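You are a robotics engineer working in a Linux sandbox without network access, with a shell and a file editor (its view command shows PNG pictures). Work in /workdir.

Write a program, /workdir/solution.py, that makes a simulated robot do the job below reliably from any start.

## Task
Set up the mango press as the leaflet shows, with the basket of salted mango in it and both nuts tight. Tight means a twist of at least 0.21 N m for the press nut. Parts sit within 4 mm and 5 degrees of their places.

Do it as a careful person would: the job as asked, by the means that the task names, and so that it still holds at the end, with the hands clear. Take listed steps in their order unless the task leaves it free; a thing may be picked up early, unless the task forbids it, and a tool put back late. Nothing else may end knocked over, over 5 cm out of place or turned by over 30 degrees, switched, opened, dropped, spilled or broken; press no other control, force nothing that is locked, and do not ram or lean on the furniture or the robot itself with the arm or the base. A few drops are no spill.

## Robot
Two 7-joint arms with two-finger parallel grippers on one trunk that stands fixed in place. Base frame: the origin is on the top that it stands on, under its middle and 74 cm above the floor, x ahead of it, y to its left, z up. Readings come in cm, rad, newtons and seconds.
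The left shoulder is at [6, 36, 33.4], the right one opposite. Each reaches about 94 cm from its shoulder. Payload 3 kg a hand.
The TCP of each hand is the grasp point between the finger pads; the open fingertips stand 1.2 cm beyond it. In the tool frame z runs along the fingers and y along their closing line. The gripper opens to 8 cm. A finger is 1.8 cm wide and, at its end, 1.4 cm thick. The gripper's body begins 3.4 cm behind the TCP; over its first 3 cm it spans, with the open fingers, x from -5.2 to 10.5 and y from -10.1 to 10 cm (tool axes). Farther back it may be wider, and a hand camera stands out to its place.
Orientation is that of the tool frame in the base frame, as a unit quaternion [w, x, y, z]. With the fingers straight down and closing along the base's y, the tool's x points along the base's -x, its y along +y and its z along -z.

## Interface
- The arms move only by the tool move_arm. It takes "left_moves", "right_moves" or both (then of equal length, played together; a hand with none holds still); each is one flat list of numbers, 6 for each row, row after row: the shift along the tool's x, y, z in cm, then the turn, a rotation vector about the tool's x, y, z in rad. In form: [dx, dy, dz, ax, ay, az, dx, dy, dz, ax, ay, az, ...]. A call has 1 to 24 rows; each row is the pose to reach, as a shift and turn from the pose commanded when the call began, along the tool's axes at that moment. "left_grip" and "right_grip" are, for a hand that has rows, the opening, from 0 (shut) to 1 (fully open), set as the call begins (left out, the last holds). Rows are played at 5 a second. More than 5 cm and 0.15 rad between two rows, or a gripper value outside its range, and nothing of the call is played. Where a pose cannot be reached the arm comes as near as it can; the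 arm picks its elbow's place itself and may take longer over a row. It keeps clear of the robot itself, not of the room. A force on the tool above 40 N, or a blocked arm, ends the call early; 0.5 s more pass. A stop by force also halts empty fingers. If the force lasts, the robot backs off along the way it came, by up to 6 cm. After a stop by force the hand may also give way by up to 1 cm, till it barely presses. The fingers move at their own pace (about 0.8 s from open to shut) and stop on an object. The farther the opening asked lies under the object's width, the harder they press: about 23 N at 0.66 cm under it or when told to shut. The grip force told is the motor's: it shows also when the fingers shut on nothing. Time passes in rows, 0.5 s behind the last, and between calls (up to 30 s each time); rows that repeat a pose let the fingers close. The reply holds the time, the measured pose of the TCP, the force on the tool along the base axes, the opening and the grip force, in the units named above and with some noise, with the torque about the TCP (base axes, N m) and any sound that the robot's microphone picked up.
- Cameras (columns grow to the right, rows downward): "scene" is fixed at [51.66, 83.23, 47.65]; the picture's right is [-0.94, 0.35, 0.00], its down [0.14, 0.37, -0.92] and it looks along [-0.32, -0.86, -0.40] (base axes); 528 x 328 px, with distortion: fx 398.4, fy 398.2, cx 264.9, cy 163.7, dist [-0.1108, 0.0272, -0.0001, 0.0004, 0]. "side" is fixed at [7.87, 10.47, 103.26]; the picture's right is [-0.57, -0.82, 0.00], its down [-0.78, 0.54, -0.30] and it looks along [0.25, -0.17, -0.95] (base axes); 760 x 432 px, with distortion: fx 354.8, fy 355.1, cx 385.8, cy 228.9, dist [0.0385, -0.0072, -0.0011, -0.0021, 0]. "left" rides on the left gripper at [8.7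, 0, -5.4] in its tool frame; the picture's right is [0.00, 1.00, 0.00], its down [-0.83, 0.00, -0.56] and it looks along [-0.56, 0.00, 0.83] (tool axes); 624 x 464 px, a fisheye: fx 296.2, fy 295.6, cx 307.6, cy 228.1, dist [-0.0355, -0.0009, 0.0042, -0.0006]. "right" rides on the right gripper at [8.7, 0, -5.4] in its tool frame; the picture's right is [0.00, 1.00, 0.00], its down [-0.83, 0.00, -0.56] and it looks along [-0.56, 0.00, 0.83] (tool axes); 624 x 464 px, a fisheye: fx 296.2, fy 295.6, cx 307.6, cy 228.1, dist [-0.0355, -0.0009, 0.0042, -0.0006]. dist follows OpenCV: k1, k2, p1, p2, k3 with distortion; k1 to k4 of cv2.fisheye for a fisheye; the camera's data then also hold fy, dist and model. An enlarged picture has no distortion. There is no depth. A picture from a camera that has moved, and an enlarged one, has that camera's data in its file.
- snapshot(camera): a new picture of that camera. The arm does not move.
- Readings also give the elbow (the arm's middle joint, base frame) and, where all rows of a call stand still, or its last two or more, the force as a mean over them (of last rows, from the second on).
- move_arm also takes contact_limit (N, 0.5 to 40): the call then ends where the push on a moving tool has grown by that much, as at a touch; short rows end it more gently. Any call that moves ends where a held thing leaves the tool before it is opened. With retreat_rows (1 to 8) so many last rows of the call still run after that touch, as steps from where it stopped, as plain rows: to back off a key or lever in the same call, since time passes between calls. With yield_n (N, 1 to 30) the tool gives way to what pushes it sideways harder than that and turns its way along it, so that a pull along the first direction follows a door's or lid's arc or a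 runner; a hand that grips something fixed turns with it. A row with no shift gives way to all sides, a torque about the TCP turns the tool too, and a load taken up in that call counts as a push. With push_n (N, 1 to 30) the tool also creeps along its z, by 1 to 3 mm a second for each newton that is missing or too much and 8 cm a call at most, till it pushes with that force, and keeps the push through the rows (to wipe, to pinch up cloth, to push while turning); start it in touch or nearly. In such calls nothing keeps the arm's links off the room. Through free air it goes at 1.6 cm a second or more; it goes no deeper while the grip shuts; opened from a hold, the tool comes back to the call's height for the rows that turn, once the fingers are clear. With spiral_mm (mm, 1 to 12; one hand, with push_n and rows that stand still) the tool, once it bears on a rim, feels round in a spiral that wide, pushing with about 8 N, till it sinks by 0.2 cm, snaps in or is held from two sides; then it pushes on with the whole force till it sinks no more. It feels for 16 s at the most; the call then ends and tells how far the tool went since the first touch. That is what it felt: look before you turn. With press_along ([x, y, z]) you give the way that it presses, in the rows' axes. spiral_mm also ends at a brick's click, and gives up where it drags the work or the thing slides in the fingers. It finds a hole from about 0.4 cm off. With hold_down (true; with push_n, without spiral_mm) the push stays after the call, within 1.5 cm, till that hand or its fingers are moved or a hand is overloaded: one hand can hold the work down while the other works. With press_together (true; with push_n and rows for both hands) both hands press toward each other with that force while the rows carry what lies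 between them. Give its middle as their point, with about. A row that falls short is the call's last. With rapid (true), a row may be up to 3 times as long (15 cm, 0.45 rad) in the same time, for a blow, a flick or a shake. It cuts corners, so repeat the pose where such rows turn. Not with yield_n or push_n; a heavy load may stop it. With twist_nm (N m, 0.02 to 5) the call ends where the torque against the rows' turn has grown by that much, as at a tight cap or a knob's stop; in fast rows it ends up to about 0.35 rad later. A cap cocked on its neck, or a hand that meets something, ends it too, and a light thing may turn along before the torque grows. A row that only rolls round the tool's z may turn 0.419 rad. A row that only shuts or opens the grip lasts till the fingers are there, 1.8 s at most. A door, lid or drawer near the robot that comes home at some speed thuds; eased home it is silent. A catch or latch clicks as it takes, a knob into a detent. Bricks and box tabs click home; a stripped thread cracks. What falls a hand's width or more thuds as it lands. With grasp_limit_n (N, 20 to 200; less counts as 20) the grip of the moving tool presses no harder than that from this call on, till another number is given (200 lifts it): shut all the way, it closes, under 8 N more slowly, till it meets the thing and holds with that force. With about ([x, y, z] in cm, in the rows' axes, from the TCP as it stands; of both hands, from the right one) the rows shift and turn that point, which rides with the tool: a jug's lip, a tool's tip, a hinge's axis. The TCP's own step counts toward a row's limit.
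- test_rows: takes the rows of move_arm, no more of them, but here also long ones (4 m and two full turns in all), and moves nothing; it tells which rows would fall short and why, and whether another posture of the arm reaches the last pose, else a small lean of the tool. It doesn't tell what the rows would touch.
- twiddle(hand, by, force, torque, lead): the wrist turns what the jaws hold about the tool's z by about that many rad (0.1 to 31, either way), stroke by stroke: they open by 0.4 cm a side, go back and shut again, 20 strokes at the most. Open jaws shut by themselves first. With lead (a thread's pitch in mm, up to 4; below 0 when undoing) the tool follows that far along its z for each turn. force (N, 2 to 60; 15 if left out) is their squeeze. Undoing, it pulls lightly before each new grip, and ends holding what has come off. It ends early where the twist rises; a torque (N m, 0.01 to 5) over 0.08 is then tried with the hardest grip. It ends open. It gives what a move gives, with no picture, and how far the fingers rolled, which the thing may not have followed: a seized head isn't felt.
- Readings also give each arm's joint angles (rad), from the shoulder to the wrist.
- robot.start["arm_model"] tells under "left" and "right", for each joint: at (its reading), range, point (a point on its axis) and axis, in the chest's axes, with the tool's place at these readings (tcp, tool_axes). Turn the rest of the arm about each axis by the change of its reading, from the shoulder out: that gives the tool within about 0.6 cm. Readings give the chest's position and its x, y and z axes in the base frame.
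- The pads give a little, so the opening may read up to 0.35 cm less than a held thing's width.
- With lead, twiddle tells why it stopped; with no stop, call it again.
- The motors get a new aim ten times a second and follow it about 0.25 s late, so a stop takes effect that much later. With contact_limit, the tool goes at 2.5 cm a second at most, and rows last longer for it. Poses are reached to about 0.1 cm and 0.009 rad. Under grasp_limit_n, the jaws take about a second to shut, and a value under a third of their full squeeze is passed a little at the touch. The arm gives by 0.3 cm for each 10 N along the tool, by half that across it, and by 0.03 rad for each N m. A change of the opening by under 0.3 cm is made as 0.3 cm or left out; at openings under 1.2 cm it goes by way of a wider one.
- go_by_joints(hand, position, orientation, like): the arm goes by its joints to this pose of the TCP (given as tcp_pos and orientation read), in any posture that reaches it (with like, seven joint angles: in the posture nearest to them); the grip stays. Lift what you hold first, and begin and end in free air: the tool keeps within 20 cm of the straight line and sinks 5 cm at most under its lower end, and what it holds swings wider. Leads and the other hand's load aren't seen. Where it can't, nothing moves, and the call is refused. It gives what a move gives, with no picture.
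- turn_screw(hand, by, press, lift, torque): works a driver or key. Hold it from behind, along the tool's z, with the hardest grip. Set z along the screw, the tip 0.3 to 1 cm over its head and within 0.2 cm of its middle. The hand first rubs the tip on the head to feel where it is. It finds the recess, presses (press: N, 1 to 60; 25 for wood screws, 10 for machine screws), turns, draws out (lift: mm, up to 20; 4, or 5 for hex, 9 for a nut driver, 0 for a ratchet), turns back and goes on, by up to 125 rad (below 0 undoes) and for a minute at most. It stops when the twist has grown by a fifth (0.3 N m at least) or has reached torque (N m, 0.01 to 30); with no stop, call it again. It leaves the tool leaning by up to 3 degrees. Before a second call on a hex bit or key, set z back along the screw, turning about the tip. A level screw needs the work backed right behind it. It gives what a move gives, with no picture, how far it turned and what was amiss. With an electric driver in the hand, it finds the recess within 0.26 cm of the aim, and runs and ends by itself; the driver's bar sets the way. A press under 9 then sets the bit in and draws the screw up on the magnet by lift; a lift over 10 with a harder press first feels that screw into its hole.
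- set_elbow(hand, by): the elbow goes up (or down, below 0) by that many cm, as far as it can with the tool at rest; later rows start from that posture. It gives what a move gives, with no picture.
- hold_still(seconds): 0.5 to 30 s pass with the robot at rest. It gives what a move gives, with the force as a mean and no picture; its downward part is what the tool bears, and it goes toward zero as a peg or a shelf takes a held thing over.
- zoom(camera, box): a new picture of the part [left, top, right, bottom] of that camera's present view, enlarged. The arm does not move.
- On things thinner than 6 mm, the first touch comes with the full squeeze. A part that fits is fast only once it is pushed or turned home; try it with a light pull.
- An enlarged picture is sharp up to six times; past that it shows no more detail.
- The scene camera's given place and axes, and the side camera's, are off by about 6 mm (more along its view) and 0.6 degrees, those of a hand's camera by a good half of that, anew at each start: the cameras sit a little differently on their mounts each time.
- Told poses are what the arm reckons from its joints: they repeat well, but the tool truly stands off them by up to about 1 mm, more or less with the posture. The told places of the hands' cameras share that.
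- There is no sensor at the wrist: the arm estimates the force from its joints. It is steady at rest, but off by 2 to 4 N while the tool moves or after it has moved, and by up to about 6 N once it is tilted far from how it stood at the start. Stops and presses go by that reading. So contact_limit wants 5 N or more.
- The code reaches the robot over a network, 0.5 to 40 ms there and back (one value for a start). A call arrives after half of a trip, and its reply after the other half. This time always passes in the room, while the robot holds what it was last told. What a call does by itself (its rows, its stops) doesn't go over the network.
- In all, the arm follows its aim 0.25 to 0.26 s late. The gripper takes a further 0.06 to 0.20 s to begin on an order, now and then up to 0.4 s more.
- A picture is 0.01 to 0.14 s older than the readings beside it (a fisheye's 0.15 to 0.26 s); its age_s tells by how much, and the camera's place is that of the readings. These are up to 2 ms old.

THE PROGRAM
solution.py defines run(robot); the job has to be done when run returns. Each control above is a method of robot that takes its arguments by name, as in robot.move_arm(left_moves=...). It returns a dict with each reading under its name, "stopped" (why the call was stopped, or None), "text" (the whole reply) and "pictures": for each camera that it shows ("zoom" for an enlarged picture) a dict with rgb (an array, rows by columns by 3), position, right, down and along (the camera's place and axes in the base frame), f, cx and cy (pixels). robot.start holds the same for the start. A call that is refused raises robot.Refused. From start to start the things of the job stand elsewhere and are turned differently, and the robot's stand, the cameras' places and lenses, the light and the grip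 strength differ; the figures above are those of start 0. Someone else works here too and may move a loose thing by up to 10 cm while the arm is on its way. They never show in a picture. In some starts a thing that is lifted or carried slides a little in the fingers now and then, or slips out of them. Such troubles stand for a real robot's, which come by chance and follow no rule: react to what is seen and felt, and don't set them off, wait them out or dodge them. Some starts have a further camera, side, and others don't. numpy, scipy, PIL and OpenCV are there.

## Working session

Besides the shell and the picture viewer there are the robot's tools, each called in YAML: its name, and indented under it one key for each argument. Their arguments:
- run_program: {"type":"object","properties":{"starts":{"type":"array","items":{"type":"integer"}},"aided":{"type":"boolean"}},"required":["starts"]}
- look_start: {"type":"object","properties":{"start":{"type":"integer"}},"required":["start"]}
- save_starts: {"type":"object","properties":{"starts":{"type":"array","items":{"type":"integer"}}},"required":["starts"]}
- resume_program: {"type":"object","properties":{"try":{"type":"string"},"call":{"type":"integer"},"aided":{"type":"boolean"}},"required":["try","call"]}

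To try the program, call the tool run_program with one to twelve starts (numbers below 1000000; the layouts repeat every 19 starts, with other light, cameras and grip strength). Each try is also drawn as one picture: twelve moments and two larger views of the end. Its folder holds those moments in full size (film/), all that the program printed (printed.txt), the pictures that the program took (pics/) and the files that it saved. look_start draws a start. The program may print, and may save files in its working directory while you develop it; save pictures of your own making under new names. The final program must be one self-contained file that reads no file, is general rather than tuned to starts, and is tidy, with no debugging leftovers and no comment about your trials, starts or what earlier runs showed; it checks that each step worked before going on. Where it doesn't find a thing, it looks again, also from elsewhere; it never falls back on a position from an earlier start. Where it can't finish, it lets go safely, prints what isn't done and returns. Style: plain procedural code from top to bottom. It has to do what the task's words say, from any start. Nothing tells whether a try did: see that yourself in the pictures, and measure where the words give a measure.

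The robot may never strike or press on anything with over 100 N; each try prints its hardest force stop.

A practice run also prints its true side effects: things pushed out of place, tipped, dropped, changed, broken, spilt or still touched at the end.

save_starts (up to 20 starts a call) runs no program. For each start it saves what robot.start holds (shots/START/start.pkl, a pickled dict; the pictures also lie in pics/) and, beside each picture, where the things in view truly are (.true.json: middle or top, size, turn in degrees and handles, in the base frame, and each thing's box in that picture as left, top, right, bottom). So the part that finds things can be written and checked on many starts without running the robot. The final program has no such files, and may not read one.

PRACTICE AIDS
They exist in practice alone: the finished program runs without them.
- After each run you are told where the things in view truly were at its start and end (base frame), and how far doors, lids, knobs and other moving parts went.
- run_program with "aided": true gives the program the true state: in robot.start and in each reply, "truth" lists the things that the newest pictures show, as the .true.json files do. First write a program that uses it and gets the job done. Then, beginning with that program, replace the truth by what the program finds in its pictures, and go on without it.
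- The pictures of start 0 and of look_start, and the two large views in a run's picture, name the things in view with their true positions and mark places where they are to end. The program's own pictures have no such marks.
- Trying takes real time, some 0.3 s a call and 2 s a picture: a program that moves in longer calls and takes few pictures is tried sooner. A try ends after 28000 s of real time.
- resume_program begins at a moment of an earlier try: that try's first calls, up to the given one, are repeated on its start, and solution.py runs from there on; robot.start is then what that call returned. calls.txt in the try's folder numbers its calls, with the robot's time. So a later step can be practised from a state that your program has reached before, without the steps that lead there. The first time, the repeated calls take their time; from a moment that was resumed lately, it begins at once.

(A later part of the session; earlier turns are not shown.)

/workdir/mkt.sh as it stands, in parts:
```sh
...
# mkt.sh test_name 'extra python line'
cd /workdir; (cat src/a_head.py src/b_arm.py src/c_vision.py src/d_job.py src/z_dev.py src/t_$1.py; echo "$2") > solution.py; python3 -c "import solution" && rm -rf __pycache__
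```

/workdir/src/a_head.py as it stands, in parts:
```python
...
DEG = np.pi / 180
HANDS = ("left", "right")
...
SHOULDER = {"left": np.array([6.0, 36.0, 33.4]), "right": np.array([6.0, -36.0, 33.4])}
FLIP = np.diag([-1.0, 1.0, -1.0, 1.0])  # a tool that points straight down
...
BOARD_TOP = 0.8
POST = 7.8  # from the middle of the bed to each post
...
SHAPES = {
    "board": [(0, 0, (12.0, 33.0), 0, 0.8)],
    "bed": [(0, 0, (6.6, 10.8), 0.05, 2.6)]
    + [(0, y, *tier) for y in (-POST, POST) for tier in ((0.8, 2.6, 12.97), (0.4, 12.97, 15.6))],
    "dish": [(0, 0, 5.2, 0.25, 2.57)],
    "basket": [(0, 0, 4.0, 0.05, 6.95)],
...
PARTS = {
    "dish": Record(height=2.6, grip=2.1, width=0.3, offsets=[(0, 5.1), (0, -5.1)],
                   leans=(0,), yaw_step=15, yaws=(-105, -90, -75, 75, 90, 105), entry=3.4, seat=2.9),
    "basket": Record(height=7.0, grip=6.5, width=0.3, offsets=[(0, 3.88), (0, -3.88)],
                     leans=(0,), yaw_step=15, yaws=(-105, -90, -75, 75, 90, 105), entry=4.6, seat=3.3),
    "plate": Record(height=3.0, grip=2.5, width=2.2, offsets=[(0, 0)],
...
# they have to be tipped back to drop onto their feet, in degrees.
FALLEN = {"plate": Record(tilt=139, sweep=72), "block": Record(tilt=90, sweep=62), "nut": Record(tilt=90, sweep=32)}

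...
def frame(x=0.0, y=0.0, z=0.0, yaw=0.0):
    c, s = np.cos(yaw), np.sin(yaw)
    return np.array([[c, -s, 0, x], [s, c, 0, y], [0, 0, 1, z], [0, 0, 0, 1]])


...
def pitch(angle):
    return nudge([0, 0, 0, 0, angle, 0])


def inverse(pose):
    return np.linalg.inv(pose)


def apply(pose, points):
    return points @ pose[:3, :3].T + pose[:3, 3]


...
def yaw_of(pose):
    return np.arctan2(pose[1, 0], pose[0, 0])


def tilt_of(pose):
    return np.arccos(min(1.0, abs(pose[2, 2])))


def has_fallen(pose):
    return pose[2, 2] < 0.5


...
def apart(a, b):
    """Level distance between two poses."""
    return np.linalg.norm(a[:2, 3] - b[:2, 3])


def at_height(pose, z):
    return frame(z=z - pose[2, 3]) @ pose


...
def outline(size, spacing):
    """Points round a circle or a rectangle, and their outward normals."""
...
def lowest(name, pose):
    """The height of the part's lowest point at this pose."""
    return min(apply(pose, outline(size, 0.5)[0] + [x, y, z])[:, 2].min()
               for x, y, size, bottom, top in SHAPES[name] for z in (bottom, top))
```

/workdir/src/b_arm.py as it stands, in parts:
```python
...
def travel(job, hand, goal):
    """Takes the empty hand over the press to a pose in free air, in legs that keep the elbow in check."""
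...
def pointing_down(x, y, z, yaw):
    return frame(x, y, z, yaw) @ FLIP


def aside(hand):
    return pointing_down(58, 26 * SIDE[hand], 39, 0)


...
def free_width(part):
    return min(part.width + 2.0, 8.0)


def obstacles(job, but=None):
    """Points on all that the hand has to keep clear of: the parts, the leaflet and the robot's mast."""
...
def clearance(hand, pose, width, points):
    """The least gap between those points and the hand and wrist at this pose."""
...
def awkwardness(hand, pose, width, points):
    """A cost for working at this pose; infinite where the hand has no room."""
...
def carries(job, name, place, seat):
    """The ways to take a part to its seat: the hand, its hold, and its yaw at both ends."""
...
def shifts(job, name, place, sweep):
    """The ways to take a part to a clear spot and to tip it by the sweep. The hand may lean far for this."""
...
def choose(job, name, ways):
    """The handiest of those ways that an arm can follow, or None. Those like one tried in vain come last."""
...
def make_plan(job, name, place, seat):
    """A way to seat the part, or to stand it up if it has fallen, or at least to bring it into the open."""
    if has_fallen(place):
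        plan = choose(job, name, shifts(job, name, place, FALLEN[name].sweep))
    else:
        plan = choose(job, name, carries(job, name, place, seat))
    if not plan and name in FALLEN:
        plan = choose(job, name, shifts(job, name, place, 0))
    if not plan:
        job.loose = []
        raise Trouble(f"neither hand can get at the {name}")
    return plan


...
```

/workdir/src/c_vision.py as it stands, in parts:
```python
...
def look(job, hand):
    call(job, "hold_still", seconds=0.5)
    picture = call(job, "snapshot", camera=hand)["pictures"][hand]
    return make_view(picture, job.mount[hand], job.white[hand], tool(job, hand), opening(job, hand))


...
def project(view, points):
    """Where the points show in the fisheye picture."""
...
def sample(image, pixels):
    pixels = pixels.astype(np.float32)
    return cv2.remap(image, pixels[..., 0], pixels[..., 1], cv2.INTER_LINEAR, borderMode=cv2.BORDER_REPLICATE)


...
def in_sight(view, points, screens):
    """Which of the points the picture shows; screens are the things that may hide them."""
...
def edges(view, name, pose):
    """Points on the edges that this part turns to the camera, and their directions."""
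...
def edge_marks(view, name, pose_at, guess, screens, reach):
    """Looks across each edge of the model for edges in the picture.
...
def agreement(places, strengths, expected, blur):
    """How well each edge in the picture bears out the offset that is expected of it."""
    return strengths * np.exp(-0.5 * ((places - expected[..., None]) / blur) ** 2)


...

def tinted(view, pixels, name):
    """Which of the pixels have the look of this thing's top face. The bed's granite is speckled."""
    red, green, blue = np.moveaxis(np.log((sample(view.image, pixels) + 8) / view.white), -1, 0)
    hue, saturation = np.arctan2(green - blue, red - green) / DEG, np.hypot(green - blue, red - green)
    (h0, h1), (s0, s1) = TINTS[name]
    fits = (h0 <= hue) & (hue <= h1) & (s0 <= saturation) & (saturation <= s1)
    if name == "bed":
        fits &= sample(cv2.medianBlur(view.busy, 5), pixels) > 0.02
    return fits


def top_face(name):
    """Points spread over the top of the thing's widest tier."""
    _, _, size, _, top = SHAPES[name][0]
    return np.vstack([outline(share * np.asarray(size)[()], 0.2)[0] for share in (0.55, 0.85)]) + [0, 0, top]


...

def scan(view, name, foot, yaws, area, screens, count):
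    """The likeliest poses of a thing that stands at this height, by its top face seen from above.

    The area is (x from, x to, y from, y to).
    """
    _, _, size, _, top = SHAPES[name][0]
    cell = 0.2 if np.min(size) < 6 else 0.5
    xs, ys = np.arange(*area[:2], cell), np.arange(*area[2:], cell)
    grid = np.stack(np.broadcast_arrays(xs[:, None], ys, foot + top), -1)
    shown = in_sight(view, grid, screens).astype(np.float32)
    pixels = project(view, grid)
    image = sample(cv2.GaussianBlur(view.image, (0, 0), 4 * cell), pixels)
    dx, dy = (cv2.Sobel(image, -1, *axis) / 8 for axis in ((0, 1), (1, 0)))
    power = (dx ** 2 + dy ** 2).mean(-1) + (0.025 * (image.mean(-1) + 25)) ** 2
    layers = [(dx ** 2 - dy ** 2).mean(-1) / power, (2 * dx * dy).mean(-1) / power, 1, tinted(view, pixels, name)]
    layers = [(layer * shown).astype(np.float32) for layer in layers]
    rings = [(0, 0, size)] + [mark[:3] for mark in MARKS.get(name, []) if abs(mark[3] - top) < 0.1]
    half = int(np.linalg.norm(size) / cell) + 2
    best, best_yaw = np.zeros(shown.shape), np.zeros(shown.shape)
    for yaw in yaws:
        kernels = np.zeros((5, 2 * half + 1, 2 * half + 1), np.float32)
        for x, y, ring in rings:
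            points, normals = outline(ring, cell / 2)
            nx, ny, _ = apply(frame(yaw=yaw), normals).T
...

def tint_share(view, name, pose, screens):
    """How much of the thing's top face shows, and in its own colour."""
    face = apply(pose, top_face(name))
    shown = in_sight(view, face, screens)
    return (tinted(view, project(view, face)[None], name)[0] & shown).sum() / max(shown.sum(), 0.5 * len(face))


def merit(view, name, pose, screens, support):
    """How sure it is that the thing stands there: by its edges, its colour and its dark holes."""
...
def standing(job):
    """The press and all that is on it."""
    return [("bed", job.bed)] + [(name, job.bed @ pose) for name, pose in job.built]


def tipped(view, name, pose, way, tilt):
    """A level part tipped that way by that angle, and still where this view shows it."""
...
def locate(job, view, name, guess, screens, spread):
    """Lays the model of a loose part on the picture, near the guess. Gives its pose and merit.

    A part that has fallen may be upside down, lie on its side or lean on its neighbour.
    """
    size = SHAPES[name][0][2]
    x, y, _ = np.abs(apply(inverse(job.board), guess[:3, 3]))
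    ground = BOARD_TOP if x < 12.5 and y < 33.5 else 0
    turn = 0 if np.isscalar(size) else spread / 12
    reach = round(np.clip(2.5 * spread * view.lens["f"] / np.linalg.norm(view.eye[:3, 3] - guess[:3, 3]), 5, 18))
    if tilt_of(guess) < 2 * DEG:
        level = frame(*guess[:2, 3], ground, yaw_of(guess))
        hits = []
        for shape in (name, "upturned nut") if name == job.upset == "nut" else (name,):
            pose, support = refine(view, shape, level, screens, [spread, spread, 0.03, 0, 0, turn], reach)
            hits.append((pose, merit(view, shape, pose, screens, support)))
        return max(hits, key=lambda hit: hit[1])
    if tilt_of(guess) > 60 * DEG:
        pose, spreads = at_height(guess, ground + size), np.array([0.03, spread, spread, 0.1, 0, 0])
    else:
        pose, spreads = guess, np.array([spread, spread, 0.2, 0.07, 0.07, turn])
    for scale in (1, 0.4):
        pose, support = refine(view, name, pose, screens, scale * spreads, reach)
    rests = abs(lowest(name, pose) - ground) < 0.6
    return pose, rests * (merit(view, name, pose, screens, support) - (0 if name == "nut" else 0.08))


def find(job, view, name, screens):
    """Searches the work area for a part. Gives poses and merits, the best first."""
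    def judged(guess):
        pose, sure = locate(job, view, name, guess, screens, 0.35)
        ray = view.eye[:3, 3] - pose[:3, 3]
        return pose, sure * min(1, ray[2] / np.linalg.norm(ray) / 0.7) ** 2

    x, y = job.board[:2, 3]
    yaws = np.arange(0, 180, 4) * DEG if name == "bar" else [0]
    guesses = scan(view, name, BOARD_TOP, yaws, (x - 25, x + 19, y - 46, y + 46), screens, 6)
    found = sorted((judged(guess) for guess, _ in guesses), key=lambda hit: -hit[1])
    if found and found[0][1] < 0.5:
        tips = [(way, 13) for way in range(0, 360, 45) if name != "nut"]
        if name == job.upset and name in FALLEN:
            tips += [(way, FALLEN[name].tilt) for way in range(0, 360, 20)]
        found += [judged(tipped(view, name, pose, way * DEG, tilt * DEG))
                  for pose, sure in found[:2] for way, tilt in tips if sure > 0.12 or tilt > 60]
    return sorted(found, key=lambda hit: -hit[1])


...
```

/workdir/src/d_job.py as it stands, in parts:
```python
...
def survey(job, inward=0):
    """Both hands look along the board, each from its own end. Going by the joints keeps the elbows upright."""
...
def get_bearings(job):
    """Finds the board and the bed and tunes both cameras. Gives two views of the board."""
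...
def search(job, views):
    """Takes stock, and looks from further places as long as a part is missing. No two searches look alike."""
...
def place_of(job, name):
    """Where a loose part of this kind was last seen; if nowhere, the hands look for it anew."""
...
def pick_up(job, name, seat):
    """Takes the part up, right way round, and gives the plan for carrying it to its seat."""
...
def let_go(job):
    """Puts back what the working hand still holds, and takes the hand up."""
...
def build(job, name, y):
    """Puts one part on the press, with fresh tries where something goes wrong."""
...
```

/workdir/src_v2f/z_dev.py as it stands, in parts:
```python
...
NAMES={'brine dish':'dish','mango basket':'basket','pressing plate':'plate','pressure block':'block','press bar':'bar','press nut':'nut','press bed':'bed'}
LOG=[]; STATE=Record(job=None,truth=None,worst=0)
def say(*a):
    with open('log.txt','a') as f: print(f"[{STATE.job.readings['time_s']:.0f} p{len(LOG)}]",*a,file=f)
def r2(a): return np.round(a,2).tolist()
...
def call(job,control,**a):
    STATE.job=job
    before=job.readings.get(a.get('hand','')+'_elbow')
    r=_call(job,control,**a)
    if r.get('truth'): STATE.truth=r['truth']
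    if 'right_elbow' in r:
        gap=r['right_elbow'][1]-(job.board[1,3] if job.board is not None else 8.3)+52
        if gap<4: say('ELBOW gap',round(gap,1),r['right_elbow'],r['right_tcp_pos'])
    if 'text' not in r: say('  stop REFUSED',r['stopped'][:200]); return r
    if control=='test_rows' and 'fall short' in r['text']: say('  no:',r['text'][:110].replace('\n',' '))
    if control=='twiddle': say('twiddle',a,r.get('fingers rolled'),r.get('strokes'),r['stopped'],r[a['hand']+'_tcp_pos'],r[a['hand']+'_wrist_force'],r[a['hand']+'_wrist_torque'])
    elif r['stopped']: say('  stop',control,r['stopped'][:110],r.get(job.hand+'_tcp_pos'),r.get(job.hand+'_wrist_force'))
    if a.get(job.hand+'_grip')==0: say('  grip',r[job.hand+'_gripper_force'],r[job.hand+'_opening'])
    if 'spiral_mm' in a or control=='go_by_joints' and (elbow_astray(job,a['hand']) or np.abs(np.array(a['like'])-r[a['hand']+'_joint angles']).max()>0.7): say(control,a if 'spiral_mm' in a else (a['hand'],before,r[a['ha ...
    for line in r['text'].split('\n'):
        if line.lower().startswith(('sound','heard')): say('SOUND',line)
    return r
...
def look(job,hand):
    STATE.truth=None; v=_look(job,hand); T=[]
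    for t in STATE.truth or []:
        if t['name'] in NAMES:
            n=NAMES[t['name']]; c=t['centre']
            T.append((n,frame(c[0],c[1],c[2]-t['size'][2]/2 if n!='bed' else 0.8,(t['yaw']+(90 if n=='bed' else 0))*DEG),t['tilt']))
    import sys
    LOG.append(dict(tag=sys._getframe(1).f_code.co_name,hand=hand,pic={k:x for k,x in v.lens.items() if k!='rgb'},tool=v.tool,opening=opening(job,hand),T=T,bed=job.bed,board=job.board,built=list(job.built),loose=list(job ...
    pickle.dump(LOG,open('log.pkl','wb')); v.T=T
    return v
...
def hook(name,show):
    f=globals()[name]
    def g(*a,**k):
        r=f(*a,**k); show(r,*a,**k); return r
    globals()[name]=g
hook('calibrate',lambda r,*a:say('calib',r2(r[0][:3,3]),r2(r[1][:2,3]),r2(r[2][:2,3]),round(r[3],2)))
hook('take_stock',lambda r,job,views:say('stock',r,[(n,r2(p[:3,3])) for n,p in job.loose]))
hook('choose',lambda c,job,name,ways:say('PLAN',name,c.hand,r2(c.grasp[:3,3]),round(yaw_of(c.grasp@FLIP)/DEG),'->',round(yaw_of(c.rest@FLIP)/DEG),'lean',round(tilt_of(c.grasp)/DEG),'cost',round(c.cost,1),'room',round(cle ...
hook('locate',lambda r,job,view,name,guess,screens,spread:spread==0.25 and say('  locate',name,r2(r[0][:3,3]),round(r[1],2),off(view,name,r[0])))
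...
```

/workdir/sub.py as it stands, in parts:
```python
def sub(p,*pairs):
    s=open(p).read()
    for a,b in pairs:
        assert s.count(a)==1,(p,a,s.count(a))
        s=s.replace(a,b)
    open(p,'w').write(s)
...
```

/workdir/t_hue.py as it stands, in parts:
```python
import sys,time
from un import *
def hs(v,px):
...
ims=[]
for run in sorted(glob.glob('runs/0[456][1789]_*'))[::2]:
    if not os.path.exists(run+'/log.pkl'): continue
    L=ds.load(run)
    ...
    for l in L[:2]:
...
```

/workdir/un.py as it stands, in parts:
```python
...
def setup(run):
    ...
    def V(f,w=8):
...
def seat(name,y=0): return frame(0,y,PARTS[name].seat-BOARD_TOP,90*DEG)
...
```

```bash
cd /workdir && sed -i "s#glob.glob('runs/0\[456\]\[1789\]_\*'))\[::2\]#glob.glob('runs/04[78]_*')+glob.glob('runs/05[89]_*')+glob.glob('runs/02[67]_*'))#" t_hue.py && python3 t_hue.py
```

```text
026_start33 ('T', [26.0, 32.0, 36.0, 51.0], 0.3700000047683716) ('T', [0.0, 15.0, 24.0, 31.0], 0.1899999976158142)
026_start34 ('T', [26.0, 32.0, 37.0, 39.0], 0.4099999964237213) ('B', [32.0, 36.0, 40.0], 0.3799999952316284) ('T', [1.0, 16.0, 30.0, 35.0], 0.18000000715255737)
026_start36 ('T', [28.0, 35.0, 60.0, 65.0], 0.3499999940395355) ('B', [26.0, 32.0, 38.0], 0.20000000298023224) ('T', [23.0, 31.0, 38.0, 41.0], 0.28999999165534973)
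026_start37 ('T', [25.0, 30.0, 33.0, 36.0], 0.33000001311302185) ('B', [26.0, 34.0, 39.0], 0.3100000023841858) ('T', [2.0, 17.0, 26.0, 31.0], 0.1599999964237213)
026_start38 ('T', [25.0, 31.0, 37.0, 39.0], 0.3700000047683716) ('B', [35.0, 41.0, 45.0], 0.44999998807907104) ('T', [14.0, 24.0, 32.0, 34.0], 0.28999999165534973)
026_start39 ('T', [23.0, 29.0, 33.0, 35.0], 0.33000001311302185) ('B', [27.0, 34.0, 37.0], 0.3199999928474426) ('T', [5.0, 17.0, 27.0, 51.0], 0.20000000298023224)
026_start40 ('T', [20.0, 27.0, 31.0, 33.0], 0.3799999952316284) ('B', [24.0, 30.0, 35.0], 0.33000001311302185) ('T', [-5.0, 10.0, 20.0, 30.0], 0.17000000178813934)
026_start41 ('T', [15.0, 24.0, 30.0, 37.0], 0.3400000035762787) ('B', [20.0, 27.0, 35.0], 0.33000001311302185) ('T', [6.0, 18.0, 27.0, 33.0], 0.1899999976158142)
027_start42 ('T', [17.0, 25.0, 30.0, 32.0], 0.36000001430511475) ('B', [29.0, 34.0, 39.0], 0.36000001430511475) ('T', [-8.0, 9.0, 21.0, 33.0], 0.1599999964237213)
027_start44 ('T', [22.0, 28.0, 32.0, 34.0], 0.3499999940395355) ('B', [34.0, 39.0, 44.0], 0.38999998569488525) ('T', [15.0, 24.0, 30.0, 35.0], 0.20999999344348907)
027_start45 ('T', [25.0, 30.0, 34.0, 59.0], 0.3499999940395355) ('B', [24.0, 33.0, 39.0], 0.3499999940395355) ('T', [7.0, 18.0, 25.0, 30.0], 0.23000000417232513)
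027_start46 ('T', [18.0, 25.0, 31.0, 59.0], 0.30000001192092896) ('B', [30.0, 36.0, 43.0], 0.4000000059604645) ('T', [9.0, 20.0, 27.0, 37.0], 0.23000000417232513)
027_start48 ('T', [25.0, 31.0, 34.0, 36.0], 0.3499999940395355) ('B', [-90.0, 29.0, 38.0], 0.2800000011920929) ('T', [8.0, 19.0, 27.0, 30.0], 0.2199999988079071)
027_start49 ('T', [22.0, 29.0, 32.0, 34.0], 0.33000001311302185) ('B', [27.0, 34.0, 40.0], 0.3100000023841858) ('T', [5.0, 17.0, 27.0, 32.0], 0.20000000298023224)
027_start51 ('T', [27.0, 33.0, 37.0, 69.0], 0.3799999952316284) ('B', [20.0, 28.0, 34.0], 0.23999999463558197) ('T', [12.0, 24.0, 31.0, 42.0], 0.23000000417232513)
027_start53 ('T', [26.0, 32.0, 36.0, 38.0], 0.4000000059604645) ('B', [27.0, 36.0, 39.0], 0.3700000047683716) ('T', [8.0, 19.0, 30.0, 34.0], 0.1899999976158142)
047_start75 ('T', [20.0, 27.0, 33.0, 35.0], 0.36000001430511475) ('B', [28.0, 35.0, 40.0], 0.33000001311302185) ('T', [14.0, 23.0, 29.0, 34.0], 0.18000000715255737)
047_start76 ('T', [24.0, 31.0, 34.0, 36.0], 0.33000001311302185) ('B', [33.0, 40.0, 45.0], 0.4000000059604645) ('T', [2.0, 17.0, 26.0, 29.0], 0.2199999988079071)
047_start77 ('T', [20.0, 28.0, 32.0, 36.0], 0.33000001311302185) ('B', [26.0, 35.0, 39.0], 0.3199999928474426) ('T', [11.0, 21.0, 29.0, 34.0], 0.23000000417232513)
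047_start78 ('T', [25.0, 32.0, 37.0, 40.0], 0.41999998688697815) ('B', [32.0, 37.0, 41.0], 0.3799999952316284) ('T', [-6.0, 11.0, 22.0, 33.0], 0.17000000178813934)
047_start79 ('T', [29.0, 34.0, 38.0, 41.0], 0.41999998688697815) ('B', [32.0, 35.0, 40.0], 0.28999999165534973) ('T', [1.0, 19.0, 28.0, 40.0], 0.25999999046325684)
047_start81 ('T', [21.0, 28.0, 34.0, 39.0], 0.3700000047683716) ('T', [12.0, 22.0, 28.0, 32.0], 0.23999999463558197)
047_start82 ('T', [5.0, 19.0, 26.0, 29.0], 0.28999999165534973) ('B', [34.0, 40.0, 44.0], 0.3799999952316284) ('T', [11.0, 20.0, 28.0, 33.0], 0.20000000298023224)
048_start76 ('T', [24.0, 31.0, 35.0, 36.0], 0.3400000035762787) ('B', [33.0, 40.0, 44.0], 0.38999998569488525) ('T', [2.0, 17.0, 26.0, 29.0], 0.2199999988079071)
048_start80 ('T', [24.0, 30.0, 34.0, 36.0], 0.36000001430511475) ('B', [30.0, 35.0, 39.0], 0.36000001430511475) ('T', [8.0, 19.0, 28.0, 31.0], 0.2199999988079071)
048_start83 ('T', [20.0, 26.0, 31.0, 60.0], 0.25999999046325684) ('B', [29.0, 34.0, 38.0], 0.3199999928474426) ('T', [11.0, 21.0, 28.0, 31.0], 0.25999999046325684)
048_start84 ('T', [25.0, 30.0, 34.0, 61.0], 0.36000001430511475) ('B', [32.0, 39.0, 43.0], 0.3799999952316284) ('T', [9.0, 20.0, 28.0, 32.0], 0.18000000715255737)
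048_start85 ('T', [25.0, 31.0, 37.0, 39.0], 0.4000000059604645) ('B', [19.0, 28.0, 33.0], 0.20000000298023224) ('T', [12.0, 21.0, 29.0, 32.0], 0.20999999344348907)
048_start86 ('T', [11.0, 22.0, 28.0, 31.0], 0.28999999165534973) ('B', [23.0, 32.0, 38.0], 0.2800000011920929) ('T', [10.0, 20.0, 27.0, 32.0], 0.20999999344348907)
048_start87 ('T', [22.0, 28.0, 31.0, 33.0], 0.3199999928474426) ('B', [23.0, 32.0, 39.0], 0.3199999928474426) ('T', [-2.0, 13.0, 24.0, 32.0], 0.18000000715255737)
048_start88 ('T', [23.0, 30.0, 34.0, 57.0], 0.3400000035762787) ('B', [25.0, 34.0, 41.0], 0.33000001311302185) ('T', [6.0, 19.0, 29.0, 39.0], 0.20999999344348907)
058_start25 ('T', [6.0, 20.0, 27.0, 30.0], 0.28999999165534973) ('B', [28.0, 35.0, 46.0], 0.33000001311302185) ('T', [12.0, 21.0, 27.0, 33.0], 0.2199999988079071)
058_start32 ('T', [25.0, 32.0, 36.0, 66.0], 0.38999998569488525) ('B', [23.0, 28.0, 35.0], 0.23000000417232513) ('T', [10.0, 23.0, 29.0, 67.0], 0.27000001072883606)
058_start89 ('T', [23.0, 34.0, 40.0, 83.0], 0.4099999964237213) ('B', [9.0, 29.0, 39.0], 0.25) ('T', [6.0, 21.0, 29.0, 34.0], 0.25)
058_start91 ('T', [26.0, 31.0, 35.0, 61.0], 0.30000001192092896) ('B', [31.0, 38.0, 43.0], 0.3700000047683716) ('T', [11.0, 22.0, 30.0, 33.0], 0.23999999463558197)
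058_start92 ('T', [11.0, 22.0, 30.0, 48.0], 0.3100000023841858) ('T', [3.0, 16.0, 24.0, 31.0], 0.1899999976158142)
058_start93 ('T', [23.0, 30.0, 67.0, 95.0], 0.3100000023841858) ('B', [16.0, 26.0, 32.0], 0.2199999988079071) ('T', [-19.0, 18.0, 30.0, 33.0], 0.1899999976158142)
059_start94 ('T', [20.0, 26.0, 30.0, 32.0], 0.23000000417232513) ('B', [33.0, 37.0, 41.0], 0.4000000059604645) ('T', [4.0, 18.0, 27.0, 32.0], 0.1899999976158142)
059_start95 ('T', [25.0, 32.0, 36.0, 37.0], 0.38999998569488525) ('B', [33.0, 40.0, 43.0], 0.4300000071525574) ('T', [7.0, 18.0, 26.0, 32.0], 0.20000000298023224)
059_start96 ('T', [25.0, 32.0, 35.0, 36.0], 0.38999998569488525) ('B', [25.0, 32.0, 37.0], 0.2800000011920929) ('T', [14.0, 23.0, 30.0, 35.0], 0.23999999463558197)
059_start97 ('T', [18.0, 25.0, 31.0, 34.0], 0.3100000023841858) ('B', [26.0, 33.0, 37.0], 0.3199999928474426) ('T', [7.0, 19.0, 27.0, 33.0], 0.18000000715255737)
059_start98 ('T', [15.0, 22.0, 27.0, 31.0], 0.3199999928474426) ('B', [21.0, 28.0, 34.0], 0.3100000023841858) ('T', [5.0, 16.0, 23.0, 29.0], 0.20000000298023224)
059_start99 ('T', [26.0, 32.0, 36.0, 38.0], 0.4099999964237213) ('B', [30.0, 36.0, 40.0], 0.3499999940395355) ('T', [10.0, 20.0, 28.0, 32.0], 0.20999999344348907)
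```

```bash
cd /workdir && python3 - <<'P'
from sub import *
A,B,C,D=('src/a_head.py','src/b_arm.py','src/c_vision.py','src/d_job.py')
sub(A,('Record(tilt=139, sweep=72)','Record(tilt=141, sweep=72)'))
sub(C,('''    image = sample(cv2.GaussianBlur(view.image, (0, 0), 4 * cell), pixels)
    dx, dy = (cv2.Sobel(image, -1, *axis) / 8 for axis in ((0, 1), (1, 0)))
    power = (dx ** 2 + dy ** 2).mean(-1) + (0.025 * (image.mean(-1) + 25)) ** 2
    layers = [(dx ** 2 - dy ** 2).mean(-1) / power, (2 * dx * dy).mean(-1) / power, 1, tinted(view, pixels, name)]
''','''    image = sample(cv2.GaussianBlur(view.image, (0, 0), 4 * cell), pixels)
    layers = [*slants(image, 0.025), 1, tinted(view, pixels, name)]
'''),
('''def scan(view''','''def slants(image, faint):
    """Two maps of the edges that are more than faint: the cosine and the sine of twice their angle."""
    dx, dy = (cv2.Sobel(image, -1, *axis) / 8 for axis in ((0, 1), (1, 0)))
    power = (dx ** 2 + dy ** 2).mean(-1) + (faint * (image.mean(-1) + 25)) ** 2
    return (dx ** 2 - dy ** 2).mean(-1) / power, (2 * dx * dy).mean(-1) / power


def scan(view'''),
('''def tint_share(''','''def ground_under(job, pose):
    x, y, _ = np.abs(apply(inverse(job.board), pose[:3, 3]))
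    return BOARD_TOP if x < 12.5 and y < 33.5 else 0


def scan_fallen(job, view, name, area, screens, count):
    """The likeliest poses of a fallen part. Its edges are slid over the picture, tile by tile and for each heading."""
    pixels = np.stack(np.indices(view.busy.shape)[::-1], -1)
    layers = np.stack([*slants(view.image, 0.015), tinted(view, pixels, name)], -1)
    layers = cv2.GaussianBlur(layers.astype(np.float32), (0, 0), 1.0)
    lying = pitch(FALLEN[name].tilt * DEG) @ frame(z=-SHAPES[name][0][4] / 2)
    lying[2, 3] -= lowest(name, lying)
    steps = np.array([(x, y, 0) for x, y in product(np.arange(-3, 3, 0.2), repeat=2)])
    hits = []
    for x, y in product(np.arange(*area[:2], 6), np.arange(*area[2:], 6)):
        tile = frame(x, y, ground_under(job, frame(x, y)))
        shown = in_sight(view, tile[:3, 3] + steps + [0, 0, 2], screens)
        if not shown.any() or apart(tile, view.eye) > 1.2 * view.eye[2, 3]:
            continue
        offsets = project(view, tile[:3, 3] + steps[shown] + [0, 0, 2]) - project(view, tile[:3, 3] + [0, 0, 2])
        for heading in np.arange(0, 360, 20) * DEG:
            pose = tile @ frame(yaw=heading) @ lying
            points, directions = edges(view, name, pose)
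            pixels = project(view, apply(pose, points))
            angles = np.arctan2(*(project(view, apply(pose, points + 0.01 * directions)) - pixels).T)
            cosine, sine, _ = np.moveaxis(sample(layers, pixels + offsets[:, None]), -1, 0)
            tint = sample(layers, project(view, apply(pose, top_face(name)[::8])) + offsets[:, None])[..., 2]
            score = -(cosine * np.cos(2 * angles) + sine * np.sin(2 * angles)).mean(-1) * (0.2 + tint.mean(-1))
            hits.append((frame(*steps[shown][score.argmax()]) @ pose, score.max()))
    return sorted(hits, key=lambda hit: -hit[1])[:count]


def tint_share('''),
('''    size = SHAPES[name][0][2]
    x, y, _ = np.abs(apply(inverse(job.board), guess[:3, 3]))
    ground = BOARD_TOP if x < 12.5 and y < 33.5 else 0
''','''    size, ground = SHAPES[name][0][2], ground_under(job, guess)
'''),
('''    guesses = scan(view, name, BOARD_TOP, yaws, (x - 25, x + 19, y - 46, y + 46), screens, 6)
''','''    area = x - 25, x + 19, y - 46, y + 46
    guesses = scan(view, name, BOARD_TOP, yaws, area, screens, 6)
'''),
('''        tips = [(way, 13) for way in range(0, 360, 45) if name != "nut"]
        if name == job.upset and name in FALLEN:
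            tips += [(way, FALLEN[name].tilt) for way in range(0, 360, 20)]
        found += [judged(tipped(view, name, pose, way * DEG, tilt * DEG))
                  for pose, sure in found[:2] for way, tilt in tips if sure > 0.12 or tilt > 60]
''','''        found += [judged(tipped(view, name, pose, way * DEG, 13 * DEG))
                  for pose, sure in found[:2] for way in range(0, 360, 45) if sure > 0.12 and name != "nut"]
    if name == job.upset and name in FALLEN and all(sure < 0.6 for _, sure in found):
        found += [judged(guess) for guess, _ in scan_fallen(job, view, name, area, screens, 20)]
'''))
P
cat > t_fall.py <<'P'
import sys,time
from un import *
run,name=sys.argv[1:3]; job,V=setup(run); job.upset=name
built=['dish','basket']+(['plate'] if name=='block' else [])
job.built=[(n,seat(n)) for n in built]
show=lambda h:[(np.round(p[:2,3],1).tolist(),round(np.arccos(p[2,2])/DEG),round(np.arctan2(p[1,2],p[0,2])/DEG),round(float(s),2)) for p,s in h[:4]]
for f in sys.argv[3:]:
    v=V(f); t=time.time(); x,y=job.board[:2,3]
    print(f,'scan',show(scan_fallen(job,v,name,(x-25,x+19,y-46,y+46),standing(job),20)),round(time.time()-t,1))
    print('    find',show(find(job,v,name,standing(job))))
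P
python3 t_fall.py 063_start111 plate 186 191 193 210 228; python3 t_fall.py 063_start118 block 313 325 336 343 361 366 402 407
```

```text
186 scan [([13.2, 23.0], 141, -40, 0.77), ([13.4, 23.1], 141, -60, 0.45), ([12.3, 23.5], 141, -20, 0.24), ([14.3, 22.3], 141, 0, 0.23)] 2.9
    find [([13.2, 23.1], 142, -45, 0.63), ([13.2, 23.1], 142, -45, 0.63), ([12.1, 23.5], 139, -17, 0.13), ([12.8, 24.1], 143, -89, 0.12)]
191 scan [([13.2, 23.0], 141, -40, 0.72), ([13.2, 23.1], 141, -60, 0.7), ([14.3, 23.5], 141, -80, 0.54), ([14.0, 23.3], 141, -100, 0.47)] 3.4
    find [([13.2, 23.0], 141, -46, 0.62), ([13.2, 23.0], 141, -46, 0.62), ([14.6, 23.6], 141, -77, 0.34), ([14.1, 23.9], 140, -28, 0.29)]
193 scan [([53.0, -11.6], 141, 160, 0.11), ([24.3, -25.5], 141, 0, 0.11), ([52.4, -12.1], 141, 40, 0.11), ([53.0, -14.9], 141, 180, 0.1)] 3.6
    find [([53.3, -11.9], 135, 165, 0.07), ([53.1, -12.4], 136, 144, 0.06), ([36.7, -4.5], 0, 98, 0.05), ([20.5, 11.2], 0, 144, 0.05)]
210 scan [([52.8, -15.4], 141, -140, 0.12), ([29.8, -14.5], 141, -100, 0.12), ([52.4, -14.9], 141, -160, 0.11), ([52.8, -15.3], 141, -100, 0.11)] 3.3
    find [([30.3, -11.7], 0, -71, 0.06), ([29.3, -14.9], 0, 42, 0.05), ([29.4, -21.5], 140, -159, 0.05), ([27.8, -21.2], 0, 167, 0.04)]
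228 scan [([13.2, 23.0], 141, -40, 0.63), ([12.8, 22.7], 141, -60, 0.39), ([14.1, 22.1], 141, 0, 0.3), ([14.1, 22.6], 141, 20, 0.25)] 3.4
    find [([13.2, 23.1], 142, -45, 0.61), ([13.2, 23.0], 142, -45, 0.61), ([13.6, 24.4], 144, -20, 0.21), ([13.9, 22.8], 15, 135, 0.17)]
313 scan [([16.9, 25.4], 90, 100, 0.48), ([13.9, 9.9], 90, -80, 0.44), ([15.5, 7.3], 90, -160, 0.44), ([16.1, 29.9], 90, -80, 0.44)] 2.4
    find [([16.1, 29.9], 90, -82, 0.4), ([16.7, 25.6], 90, 98, 0.35), ([16.7, 25.6], 90, 98, 0.35), ([17.0, 30.2], 90, -100, 0.22)]
325 scan [([50.1, 32.2], 90, 180, 0.6), ([17.5, 25.6], 90, 100, 0.56), ([50.1, 27.8], 90, 180, 0.55), ([17.1, 25.6], 90, 100, 0.52)] 3.6
    find [([50.2, 27.7], 90, 179, 0.42), ([16.7, 25.5], 90, 102, 0.4), ([50.1, 32.2], 90, -177, 0.39), ([50.1, 32.3], 90, -175, 0.38)]
336 scan [([20.7, -22.5], 90, -20, 0.51), ([20.9, -11.4], 90, 0, 0.5), ([15.9, 4.2], 90, 0, 0.5), ([15.9, 11.0], 90, 0, 0.49)] 3.5
    find [([19.2, 16.3], 90, 91, 0.34), ([15.8, 16.3], 90, 2, 0.3), ([20.9, -11.5], 90, 2, 0.3), ([20.9, -11.5], 90, 2, 0.3)]
343 scan [([24.5, -4.8], 90, 160, 0.54), ([15.9, -1.2], 90, 0, 0.53), ([15.7, -7.6], 90, 0, 0.51), ([36.5, 38.2], 90, 180, 0.51)] 3.4
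    find [([23.4, -9.3], 90, -88, 0.34), ([49.2, 25.8], 90, -80, 0.32), ([15.9, -1.2], 90, 0, 0.27), ([15.9, -7.6], 90, 1, 0.27)]
361 scan [([16.5, 25.2], 90, 100, 0.55), ([27.5, 38.2], 90, 0, 0.49), ([37.1, 38.2], 90, 180, 0.48), ([32.5, 42.6], 90, 180, 0.47)] 3.2
    find [([16.6, 25.4], 90, 97, 0.35), ([16.0, 29.7], 90, -82, 0.28), ([36.7, 37.7], 90, -179, 0.25), ([36.7, 37.7], 90, 180, 0.25)]
366 scan [([50.1, 32.6], 90, 180, 0.58), ([50.1, 28.6], 90, 180, 0.55), ([16.5, 25.4], 90, 100, 0.51), ([17.7, 25.6], 90, 100, 0.51)] 3.5
    find [([50.1, 28.6], 90, 180, 0.45), ([50.1, 32.6], 90, -179, 0.39), ([50.1, 32.7], 90, -176, 0.37), ([50.2, 25.9], 90, -179, 0.36)]
402 scan [([16.7, 25.2], 90, 100, 0.56), ([27.5, 38.2], 90, 0, 0.47), ([37.1, 38.2], 90, 180, 0.46), ([16.9, 25.2], 90, 80, 0.45)] 3.1
    find [([16.6, 25.3], 90, 98, 0.35), ([16.0, 29.7], 90, -82, 0.29), ([19.2, 29.0], 90, 178, 0.24), ([32.3, 37.5], 90, 1, 0.22)]
407 scan [([50.1, 32.2], 90, 180, 0.6), ([50.1, 28.4], 90, 180, 0.57), ([50.1, 26.0], 90, 180, 0.51), ([16.5, 25.4], 90, 100, 0.51)] 3.6
    find [([50.1, 28.4], 90, -180, 0.48), ([50.1, 32.2], 90, -179, 0.43), ([50.1, 31.5], 90, -175, 0.39), ([50.2, 25.9], 90, -178, 0.38)]
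```

```bash
cd /workdir && python3 - <<'P'
from sub import *
A,B,C,D=('src/a_head.py','src/b_arm.py','src/c_vision.py','src/d_job.py')
sub(C,('''            cosine, sine, _ = np.moveaxis(sample(layers, pixels + offsets[:, None]), -1, 0)
''','''            kernel = -np.stack([np.cos(2 * angles), np.sin(2 * angles), 0 * angles], -1)
            match = (sample(layers, pixels + offsets[:, None]) * (kernel - kernel.mean(0))).sum(-1).mean(-1)
'''),
('''            score = -(cosine * np.cos(2 * angles) + sine * np.sin(2 * angles)).mean(-1) * (0.2 + tint.mean(-1))
''','''            score = match * (0.2 + tint.mean(-1))
'''),
('''def tinted(''','''def weakest_support(view, name, pose, screens):
    """The share of the edges found in the direction where it is least. Wood grain runs one way only."""
    places, strengths, slopes = edge_marks(view, name, lambda t: frame(*t) @ pose, np.zeros(2), screens, 4)
    found = agreement(places, strengths, np.zeros(len(places)), 0.8).max(-1)
    across = (slopes @ outline(1, 0.3)[1][:, :2].T) ** 2
    return (found @ across / (across.sum(0) + 1e-9)).min()


def tinted('''),
('''    return pose, rests * (merit(view, name, pose, screens, support) - (0 if name == "nut" else 0.08))
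''','''    if has_fallen(pose):
        return pose, rests * merit(view, name, pose, screens, weakest_support(view, name, pose, screens))
    return pose, rests * (merit(view, name, pose, screens, support) - 0.08)
'''))
P
python3 t_fall.py 063_start111 plate 186 191 228; python3 t_fall.py 063_start118 block 313 325 336 343 361 366 402 407
```

```text
186 scan [([13.2, 23.0], 141, -40, 0.56), ([13.4, 23.1], 141, -60, 0.3), ([14.3, 22.3], 141, 0, 0.21), ([12.5, 24.1], 141, -80, 0.17)] 4.1
    find [([13.2, 23.1], 142, -45, 0.68), ([13.2, 23.1], 142, -45, 0.67), ([12.1, 23.5], 139, -17, 0.19), ([14.2, 22.7], 142, 20, 0.18)]
191 scan [([13.2, 23.0], 141, -40, 0.6), ([13.2, 23.1], 141, -60, 0.59), ([14.3, 23.5], 141, -80, 0.51), ([14.0, 23.3], 141, -100, 0.45)] 4.6
    find [([13.2, 23.0], 141, -46, 0.56), ([13.3, 23.1], 141, -45, 0.53), ([13.2, 23.0], 141, -46, 0.52), ([14.6, 23.6], 141, -77, 0.37)]
228 scan [([13.2, 23.0], 141, -40, 0.4), ([14.3, 22.1], 141, 0, 0.24), ([13.2, 23.0], 141, 160, 0.23), ([13.4, 22.9], 141, 140, 0.23)] 4.9
    find [([13.2, 23.0], 142, -45, 0.57), ([13.2, 23.1], 142, -45, 0.56), ([13.6, 24.4], 144, -20, 0.25), ([14.3, 22.3], 142, -5, 0.22)]
313 scan [([16.9, 25.4], 90, 100, 0.5), ([13.9, 9.9], 90, -80, 0.45), ([16.1, 29.9], 90, -80, 0.44), ([15.5, 7.3], 90, -160, 0.41)] 3.4
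    find [([16.1, 29.9], 90, -82, 0.44), ([16.7, 25.6], 90, 98, 0.35), ([16.7, 25.6], 90, 98, 0.35), ([17.5, 25.6], 90, 118, 0.23)]
325 scan [([17.7, 25.6], 90, 100, 0.4), ([13.9, 29.5], 90, -80, 0.37), ([16.7, 30.1], 90, -80, 0.34), ([17.1, 25.6], 90, 100, 0.34)] 4.4
    find [([16.7, 25.5], 90, 102, 0.47), ([17.7, 25.7], 90, 100, 0.41), ([16.8, 30.0], 90, -79, 0.38), ([14.1, 29.5], 90, -78, 0.3)]
336 scan [([50.1, -24.0], 90, 0, 0.34), ([24.7, -14.6], 90, 100, 0.33), ([18.5, 1.0], 90, 80, 0.33), ([23.1, -14.6], 90, 80, 0.3)] 4.5
    find [([24.6, -11.1], 9, -129, 0.29), ([24.0, -11.0], 8, -81, 0.29), ([23.3, -14.7], 90, 90, 0.29), ([24.2, -11.5], 0, -173, 0.28)]
343 scan [([48.1, 22.6], 90, 0, 0.41), ([48.5, 26.9], 90, -20, 0.35), ([48.5, 26.7], 90, -20, 0.35), ([49.1, 25.9], 90, -80, 0.35)] 4.6
    find [([23.4, -9.3], 90, -88, 0.38), ([26.7, 37.7], 90, 0, 0.31), ([37.4, 37.7], 90, -180, 0.28), ([37.4, 37.7], 90, -180, 0.28)]
361 scan [([16.5, 25.2], 90, 100, 0.52), ([16.9, 25.2], 90, 80, 0.44), ([15.7, 29.9], 90, -80, 0.4), ([18.7, 28.0], 90, 160, 0.38)] 4.3
    find [([16.6, 25.4], 90, 97, 0.38), ([16.0, 29.7], 90, -82, 0.3), ([32.3, 37.6], 90, 1, 0.25), ([16.9, 26.7], 16, 129, 0.23)]
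366 scan [([14.1, 29.5], 90, -80, 0.38), ([17.7, 25.6], 90, 100, 0.38), ([16.5, 25.4], 90, 100, 0.36), ([19.0, 25.9], 90, 120, 0.34)] 4.6
    find [([17.9, 25.8], 90, 102, 0.37), ([16.6, 24.9], 90, 99, 0.33), ([17.0, 30.1], 90, -78, 0.33), ([41.8, 41.5], 90, -81, 0.32)]
402 scan [([16.7, 25.2], 90, 100, 0.53), ([16.9, 25.2], 90, 80, 0.42), ([15.7, 29.9], 90, -80, 0.42), ([18.9, 29.0], 90, 180, 0.36)] 4.3
    find [([16.6, 25.3], 90, 98, 0.39), ([16.7, 25.3], 90, 100, 0.37), ([16.0, 29.7], 90, -82, 0.33), ([32.3, 37.5], 90, 2, 0.26)]
407 scan [([17.7, 25.6], 90, 100, 0.38), ([16.5, 25.4], 90, 100, 0.38), ([15.9, 29.9], 90, -80, 0.36), ([18.5, 28.0], 90, 180, 0.35)] 4.6
    find [([16.0, 30.0], 90, -85, 0.46), ([16.0, 30.0], 90, -86, 0.46), ([16.6, 25.5], 90, 100, 0.43), ([17.8, 25.7], 90, 99, 0.37)]
```

```bash
cd /workdir && python3 - <<'P'
from sub import *
A,B,C,D=('src/a_head.py','src/b_arm.py','src/c_vision.py','src/d_job.py')
sub(B,('''    """A way to seat the part, or to stand it up if it has fallen, or at least to bring it into the open."""
    if has_fallen(place):
        plan = choose(job, name, shifts(job, name, place, FALLEN[name].sweep))
    else:
        plan = choose(job, name, carries(job, name, place, seat))
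''','''    """A way to seat the part, or to stand it up if it has fallen, or at least to bring it into the open.

    Which end of the block is its top shows only against the white board.
    """
    plan = None
    if not has_fallen(place):
        plan = choose(job, name, carries(job, name, place, seat))
    elif name != "block" or ground_under(job, place):
        plan = choose(job, name, shifts(job, name, place, FALLEN[name].sweep))
'''))
sub('src/z_dev.py',('''hook('choose',lambda c,job,name,ways:say('PLAN',name,c.hand,r2(c.grasp[:3,3]),round(yaw_of(c.grasp@FLIP)/DEG),'->',round(yaw_of(c.rest@FLIP)/DEG),'lean',round(tilt_of(c.grasp)/DEG),'cost',round(c.cost,1),'room',round(clearance(c.hand,c.grasp,free_width(name),obstacles(job,place_of(job,name))),1)))''',
'''camup=lambda p:round(np.arcsin(p[2,0])/DEG)
hook('choose',lambda c,job,name,ways:say('PLAN',name,'none') if not c else say('PLAN' if c.seat is not None else 'SHIFT',name,c.hand,r2(c.grasp[:3,3]),round(yaw_of(c.grasp@FLIP)/DEG),'->',r2(c.rest[:3,3]),round(yaw_of(c.rest@FLIP)/DEG),'lean',camup(c.grasp),camup(c.rest),'cost',round(c.cost,1),'room',round(clearance(c.hand,c.grasp,free_width(c),obstacles(job,place_of(job,name))),1)))'''),
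('''[(n,r2(p[:3,3])) for n,p in job.loose]))''','''[(n,r2(p[:3,3]),'FALLEN')[:2+has_fallen(p)] for n,p in job.loose]))'''),
('''built=list(job.built),''','''built=list(job.built),white=job.white[hand],upset=job.upset,truth=STATE.truth,'''),
('''    elif r['stopped']: say(''','''    elif r['stopped'] and 'force' in r['stopped']: say('  stop FORCE',control,r['stopped'][:150],[(r[h+'_tcp_pos'],r[h+'_wrist_force']) for h in HANDS],[f.name for f in __import__('traceback').extract_stack()[-6:-1]])
    elif r['stopped']: say('''))
P
cat > src/t_topple.py <<'P'

H=Record(lay=False,laid=False,rng=None)
def lay_ways(job,name,place):
    pts=obstacles(job,but=place); first,last,up={'plate':(-25,68,3),'block':(-20,55,0.3),'nut':(-20,66,4)}[name]
    spots=[]
    while len(spots)<2:
        p=frame(*(job.board[:2,3]+[H.rng.uniform(-19,11) if H.rng.random()<.5 else H.rng.uniform(-19,-13),H.rng.uniform(-40,40)]))
        if np.linalg.norm(pts[:,:2]-p[:2,3],axis=1).min()>(4 if name!='plate' else 6) and p[0,3]>13 and min(np.linalg.norm(p[:2,3]-SHOULDER[h][:2]) for h in HANDS)>13.5 and abs(p[1,3]-job.board[1,3])>9: spots.append(p)
    mid=(place@frame(z=PARTS[name].grip))[:3,3]; w=PARTS[name].width
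    for hand in HANDS:
        rests=[]
        for spot,turn in product(spots,range(0,360,20)):
            g=pointing_down(*mid,0)@pitch(first*DEG)@frame(z=-.6); rest=spot@pointing_down(0,0,0,turn*DEG)@pitch(last*DEG)
            rest=frame(z=ground_under(job,spot)+up-lowest(name,rest@inverse(g)@place))@rest
            rests.append((rest,spot,awkwardness(hand,rest,w+2,pts)+8*H.rng.random()))
        for yaw in range(0,360,30):
            g=pointing_down(*mid,yaw*DEG)@pitch(first*DEG)@frame(z=-.6); c=awkwardness(hand,g,w+2,pts)
            for rest,spot,rc in rests: yield Record(cost=c+rc,hand=hand,width=w,grasp=g,rest=rest,seat=None,spot=at_height(spot,ground_under(job,spot)),lay=True)
_mp=make_plan
def make_plan(job,name,place,seat):
    plan=_mp(job,name,place,seat)
    if H.lay and plan.seat is not None:
        for _ in range(3):
            p=choose(job,name,lay_ways(job,name,place))
            if p: return p
        H.lay=False
    return plan
_sh=shift
def shift(job,plan):
    _sh(job,plan); H.laid=hasattr(plan,'lay')
def truth_of(job,name):
    for h in HANDS: pass
    return [[(t['centre'],t['tilt']) for t in l['truth'] or [] if NAMES.get(t['name'])==name] for l in LOG[-1:]]
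def all_views(job):
    ts=take_stock; globals()['take_stock']=lambda *a:False
    search(job,survey(job)); globals()['take_stock']=ts
def run(robot):
    job=Record(robot=robot,readings=robot.start,hand='left',mount={h:np.eye(4) for h in HANDS},white={h:np.ones(3) for h in HANDS},board=None,bed=None,loose=[],built=[],tried=[],carried=None,upset=None,searches=0)
    H.rng=np.random.default_rng(int(robot.start['pictures']['left']['rgb'].sum())%100000)
    search(job,get_bearings(job))
    for name in ('dish','basket'): build(job,name,0)
    for name,K in PLAN:
        seat=frame(0,POST if name=='nut' else 0,PARTS[name].seat-BOARD_TOP,90*DEG); k=0; n=0; H.lay=True
        while n<12:
            H.laid=False; n+=1
            try:
                pick_up(job,name,seat); say('CHAOS picked',name,'tries',n); let_go(job); break
            except Trouble as t:
                if job.carried: job.upset=name
                let_go(job)
                if H.laid:
                    look(job,job.hand); k+=1; say('CHAOS laid',name,truth_of(job,name),'after tries',n); n=0; H.lay=k<K
                    if name=='block': all_views(job)
        else:
            say('CHAOS FAILED',name,truth_of(job,name)); job.loose=[]
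    H.lay=False
    if FLIPS:
        real=is_upturned
        globals()['is_upturned']=lambda *a:True
        for k in range(FLIPS*2):
            try: pick_up(job,'nut',frame(0,POST,15,90*DEG))
            except Trouble as t: say('CHAOS flip',t); job.upset='nut'
            let_go(job)
    travel(job,job.hand,aside(job.hand))
P
./mkt.sh topple 'PLAN=[("plate",2),("block",2)]; FLIPS=2'
```

```text
(no output)
```

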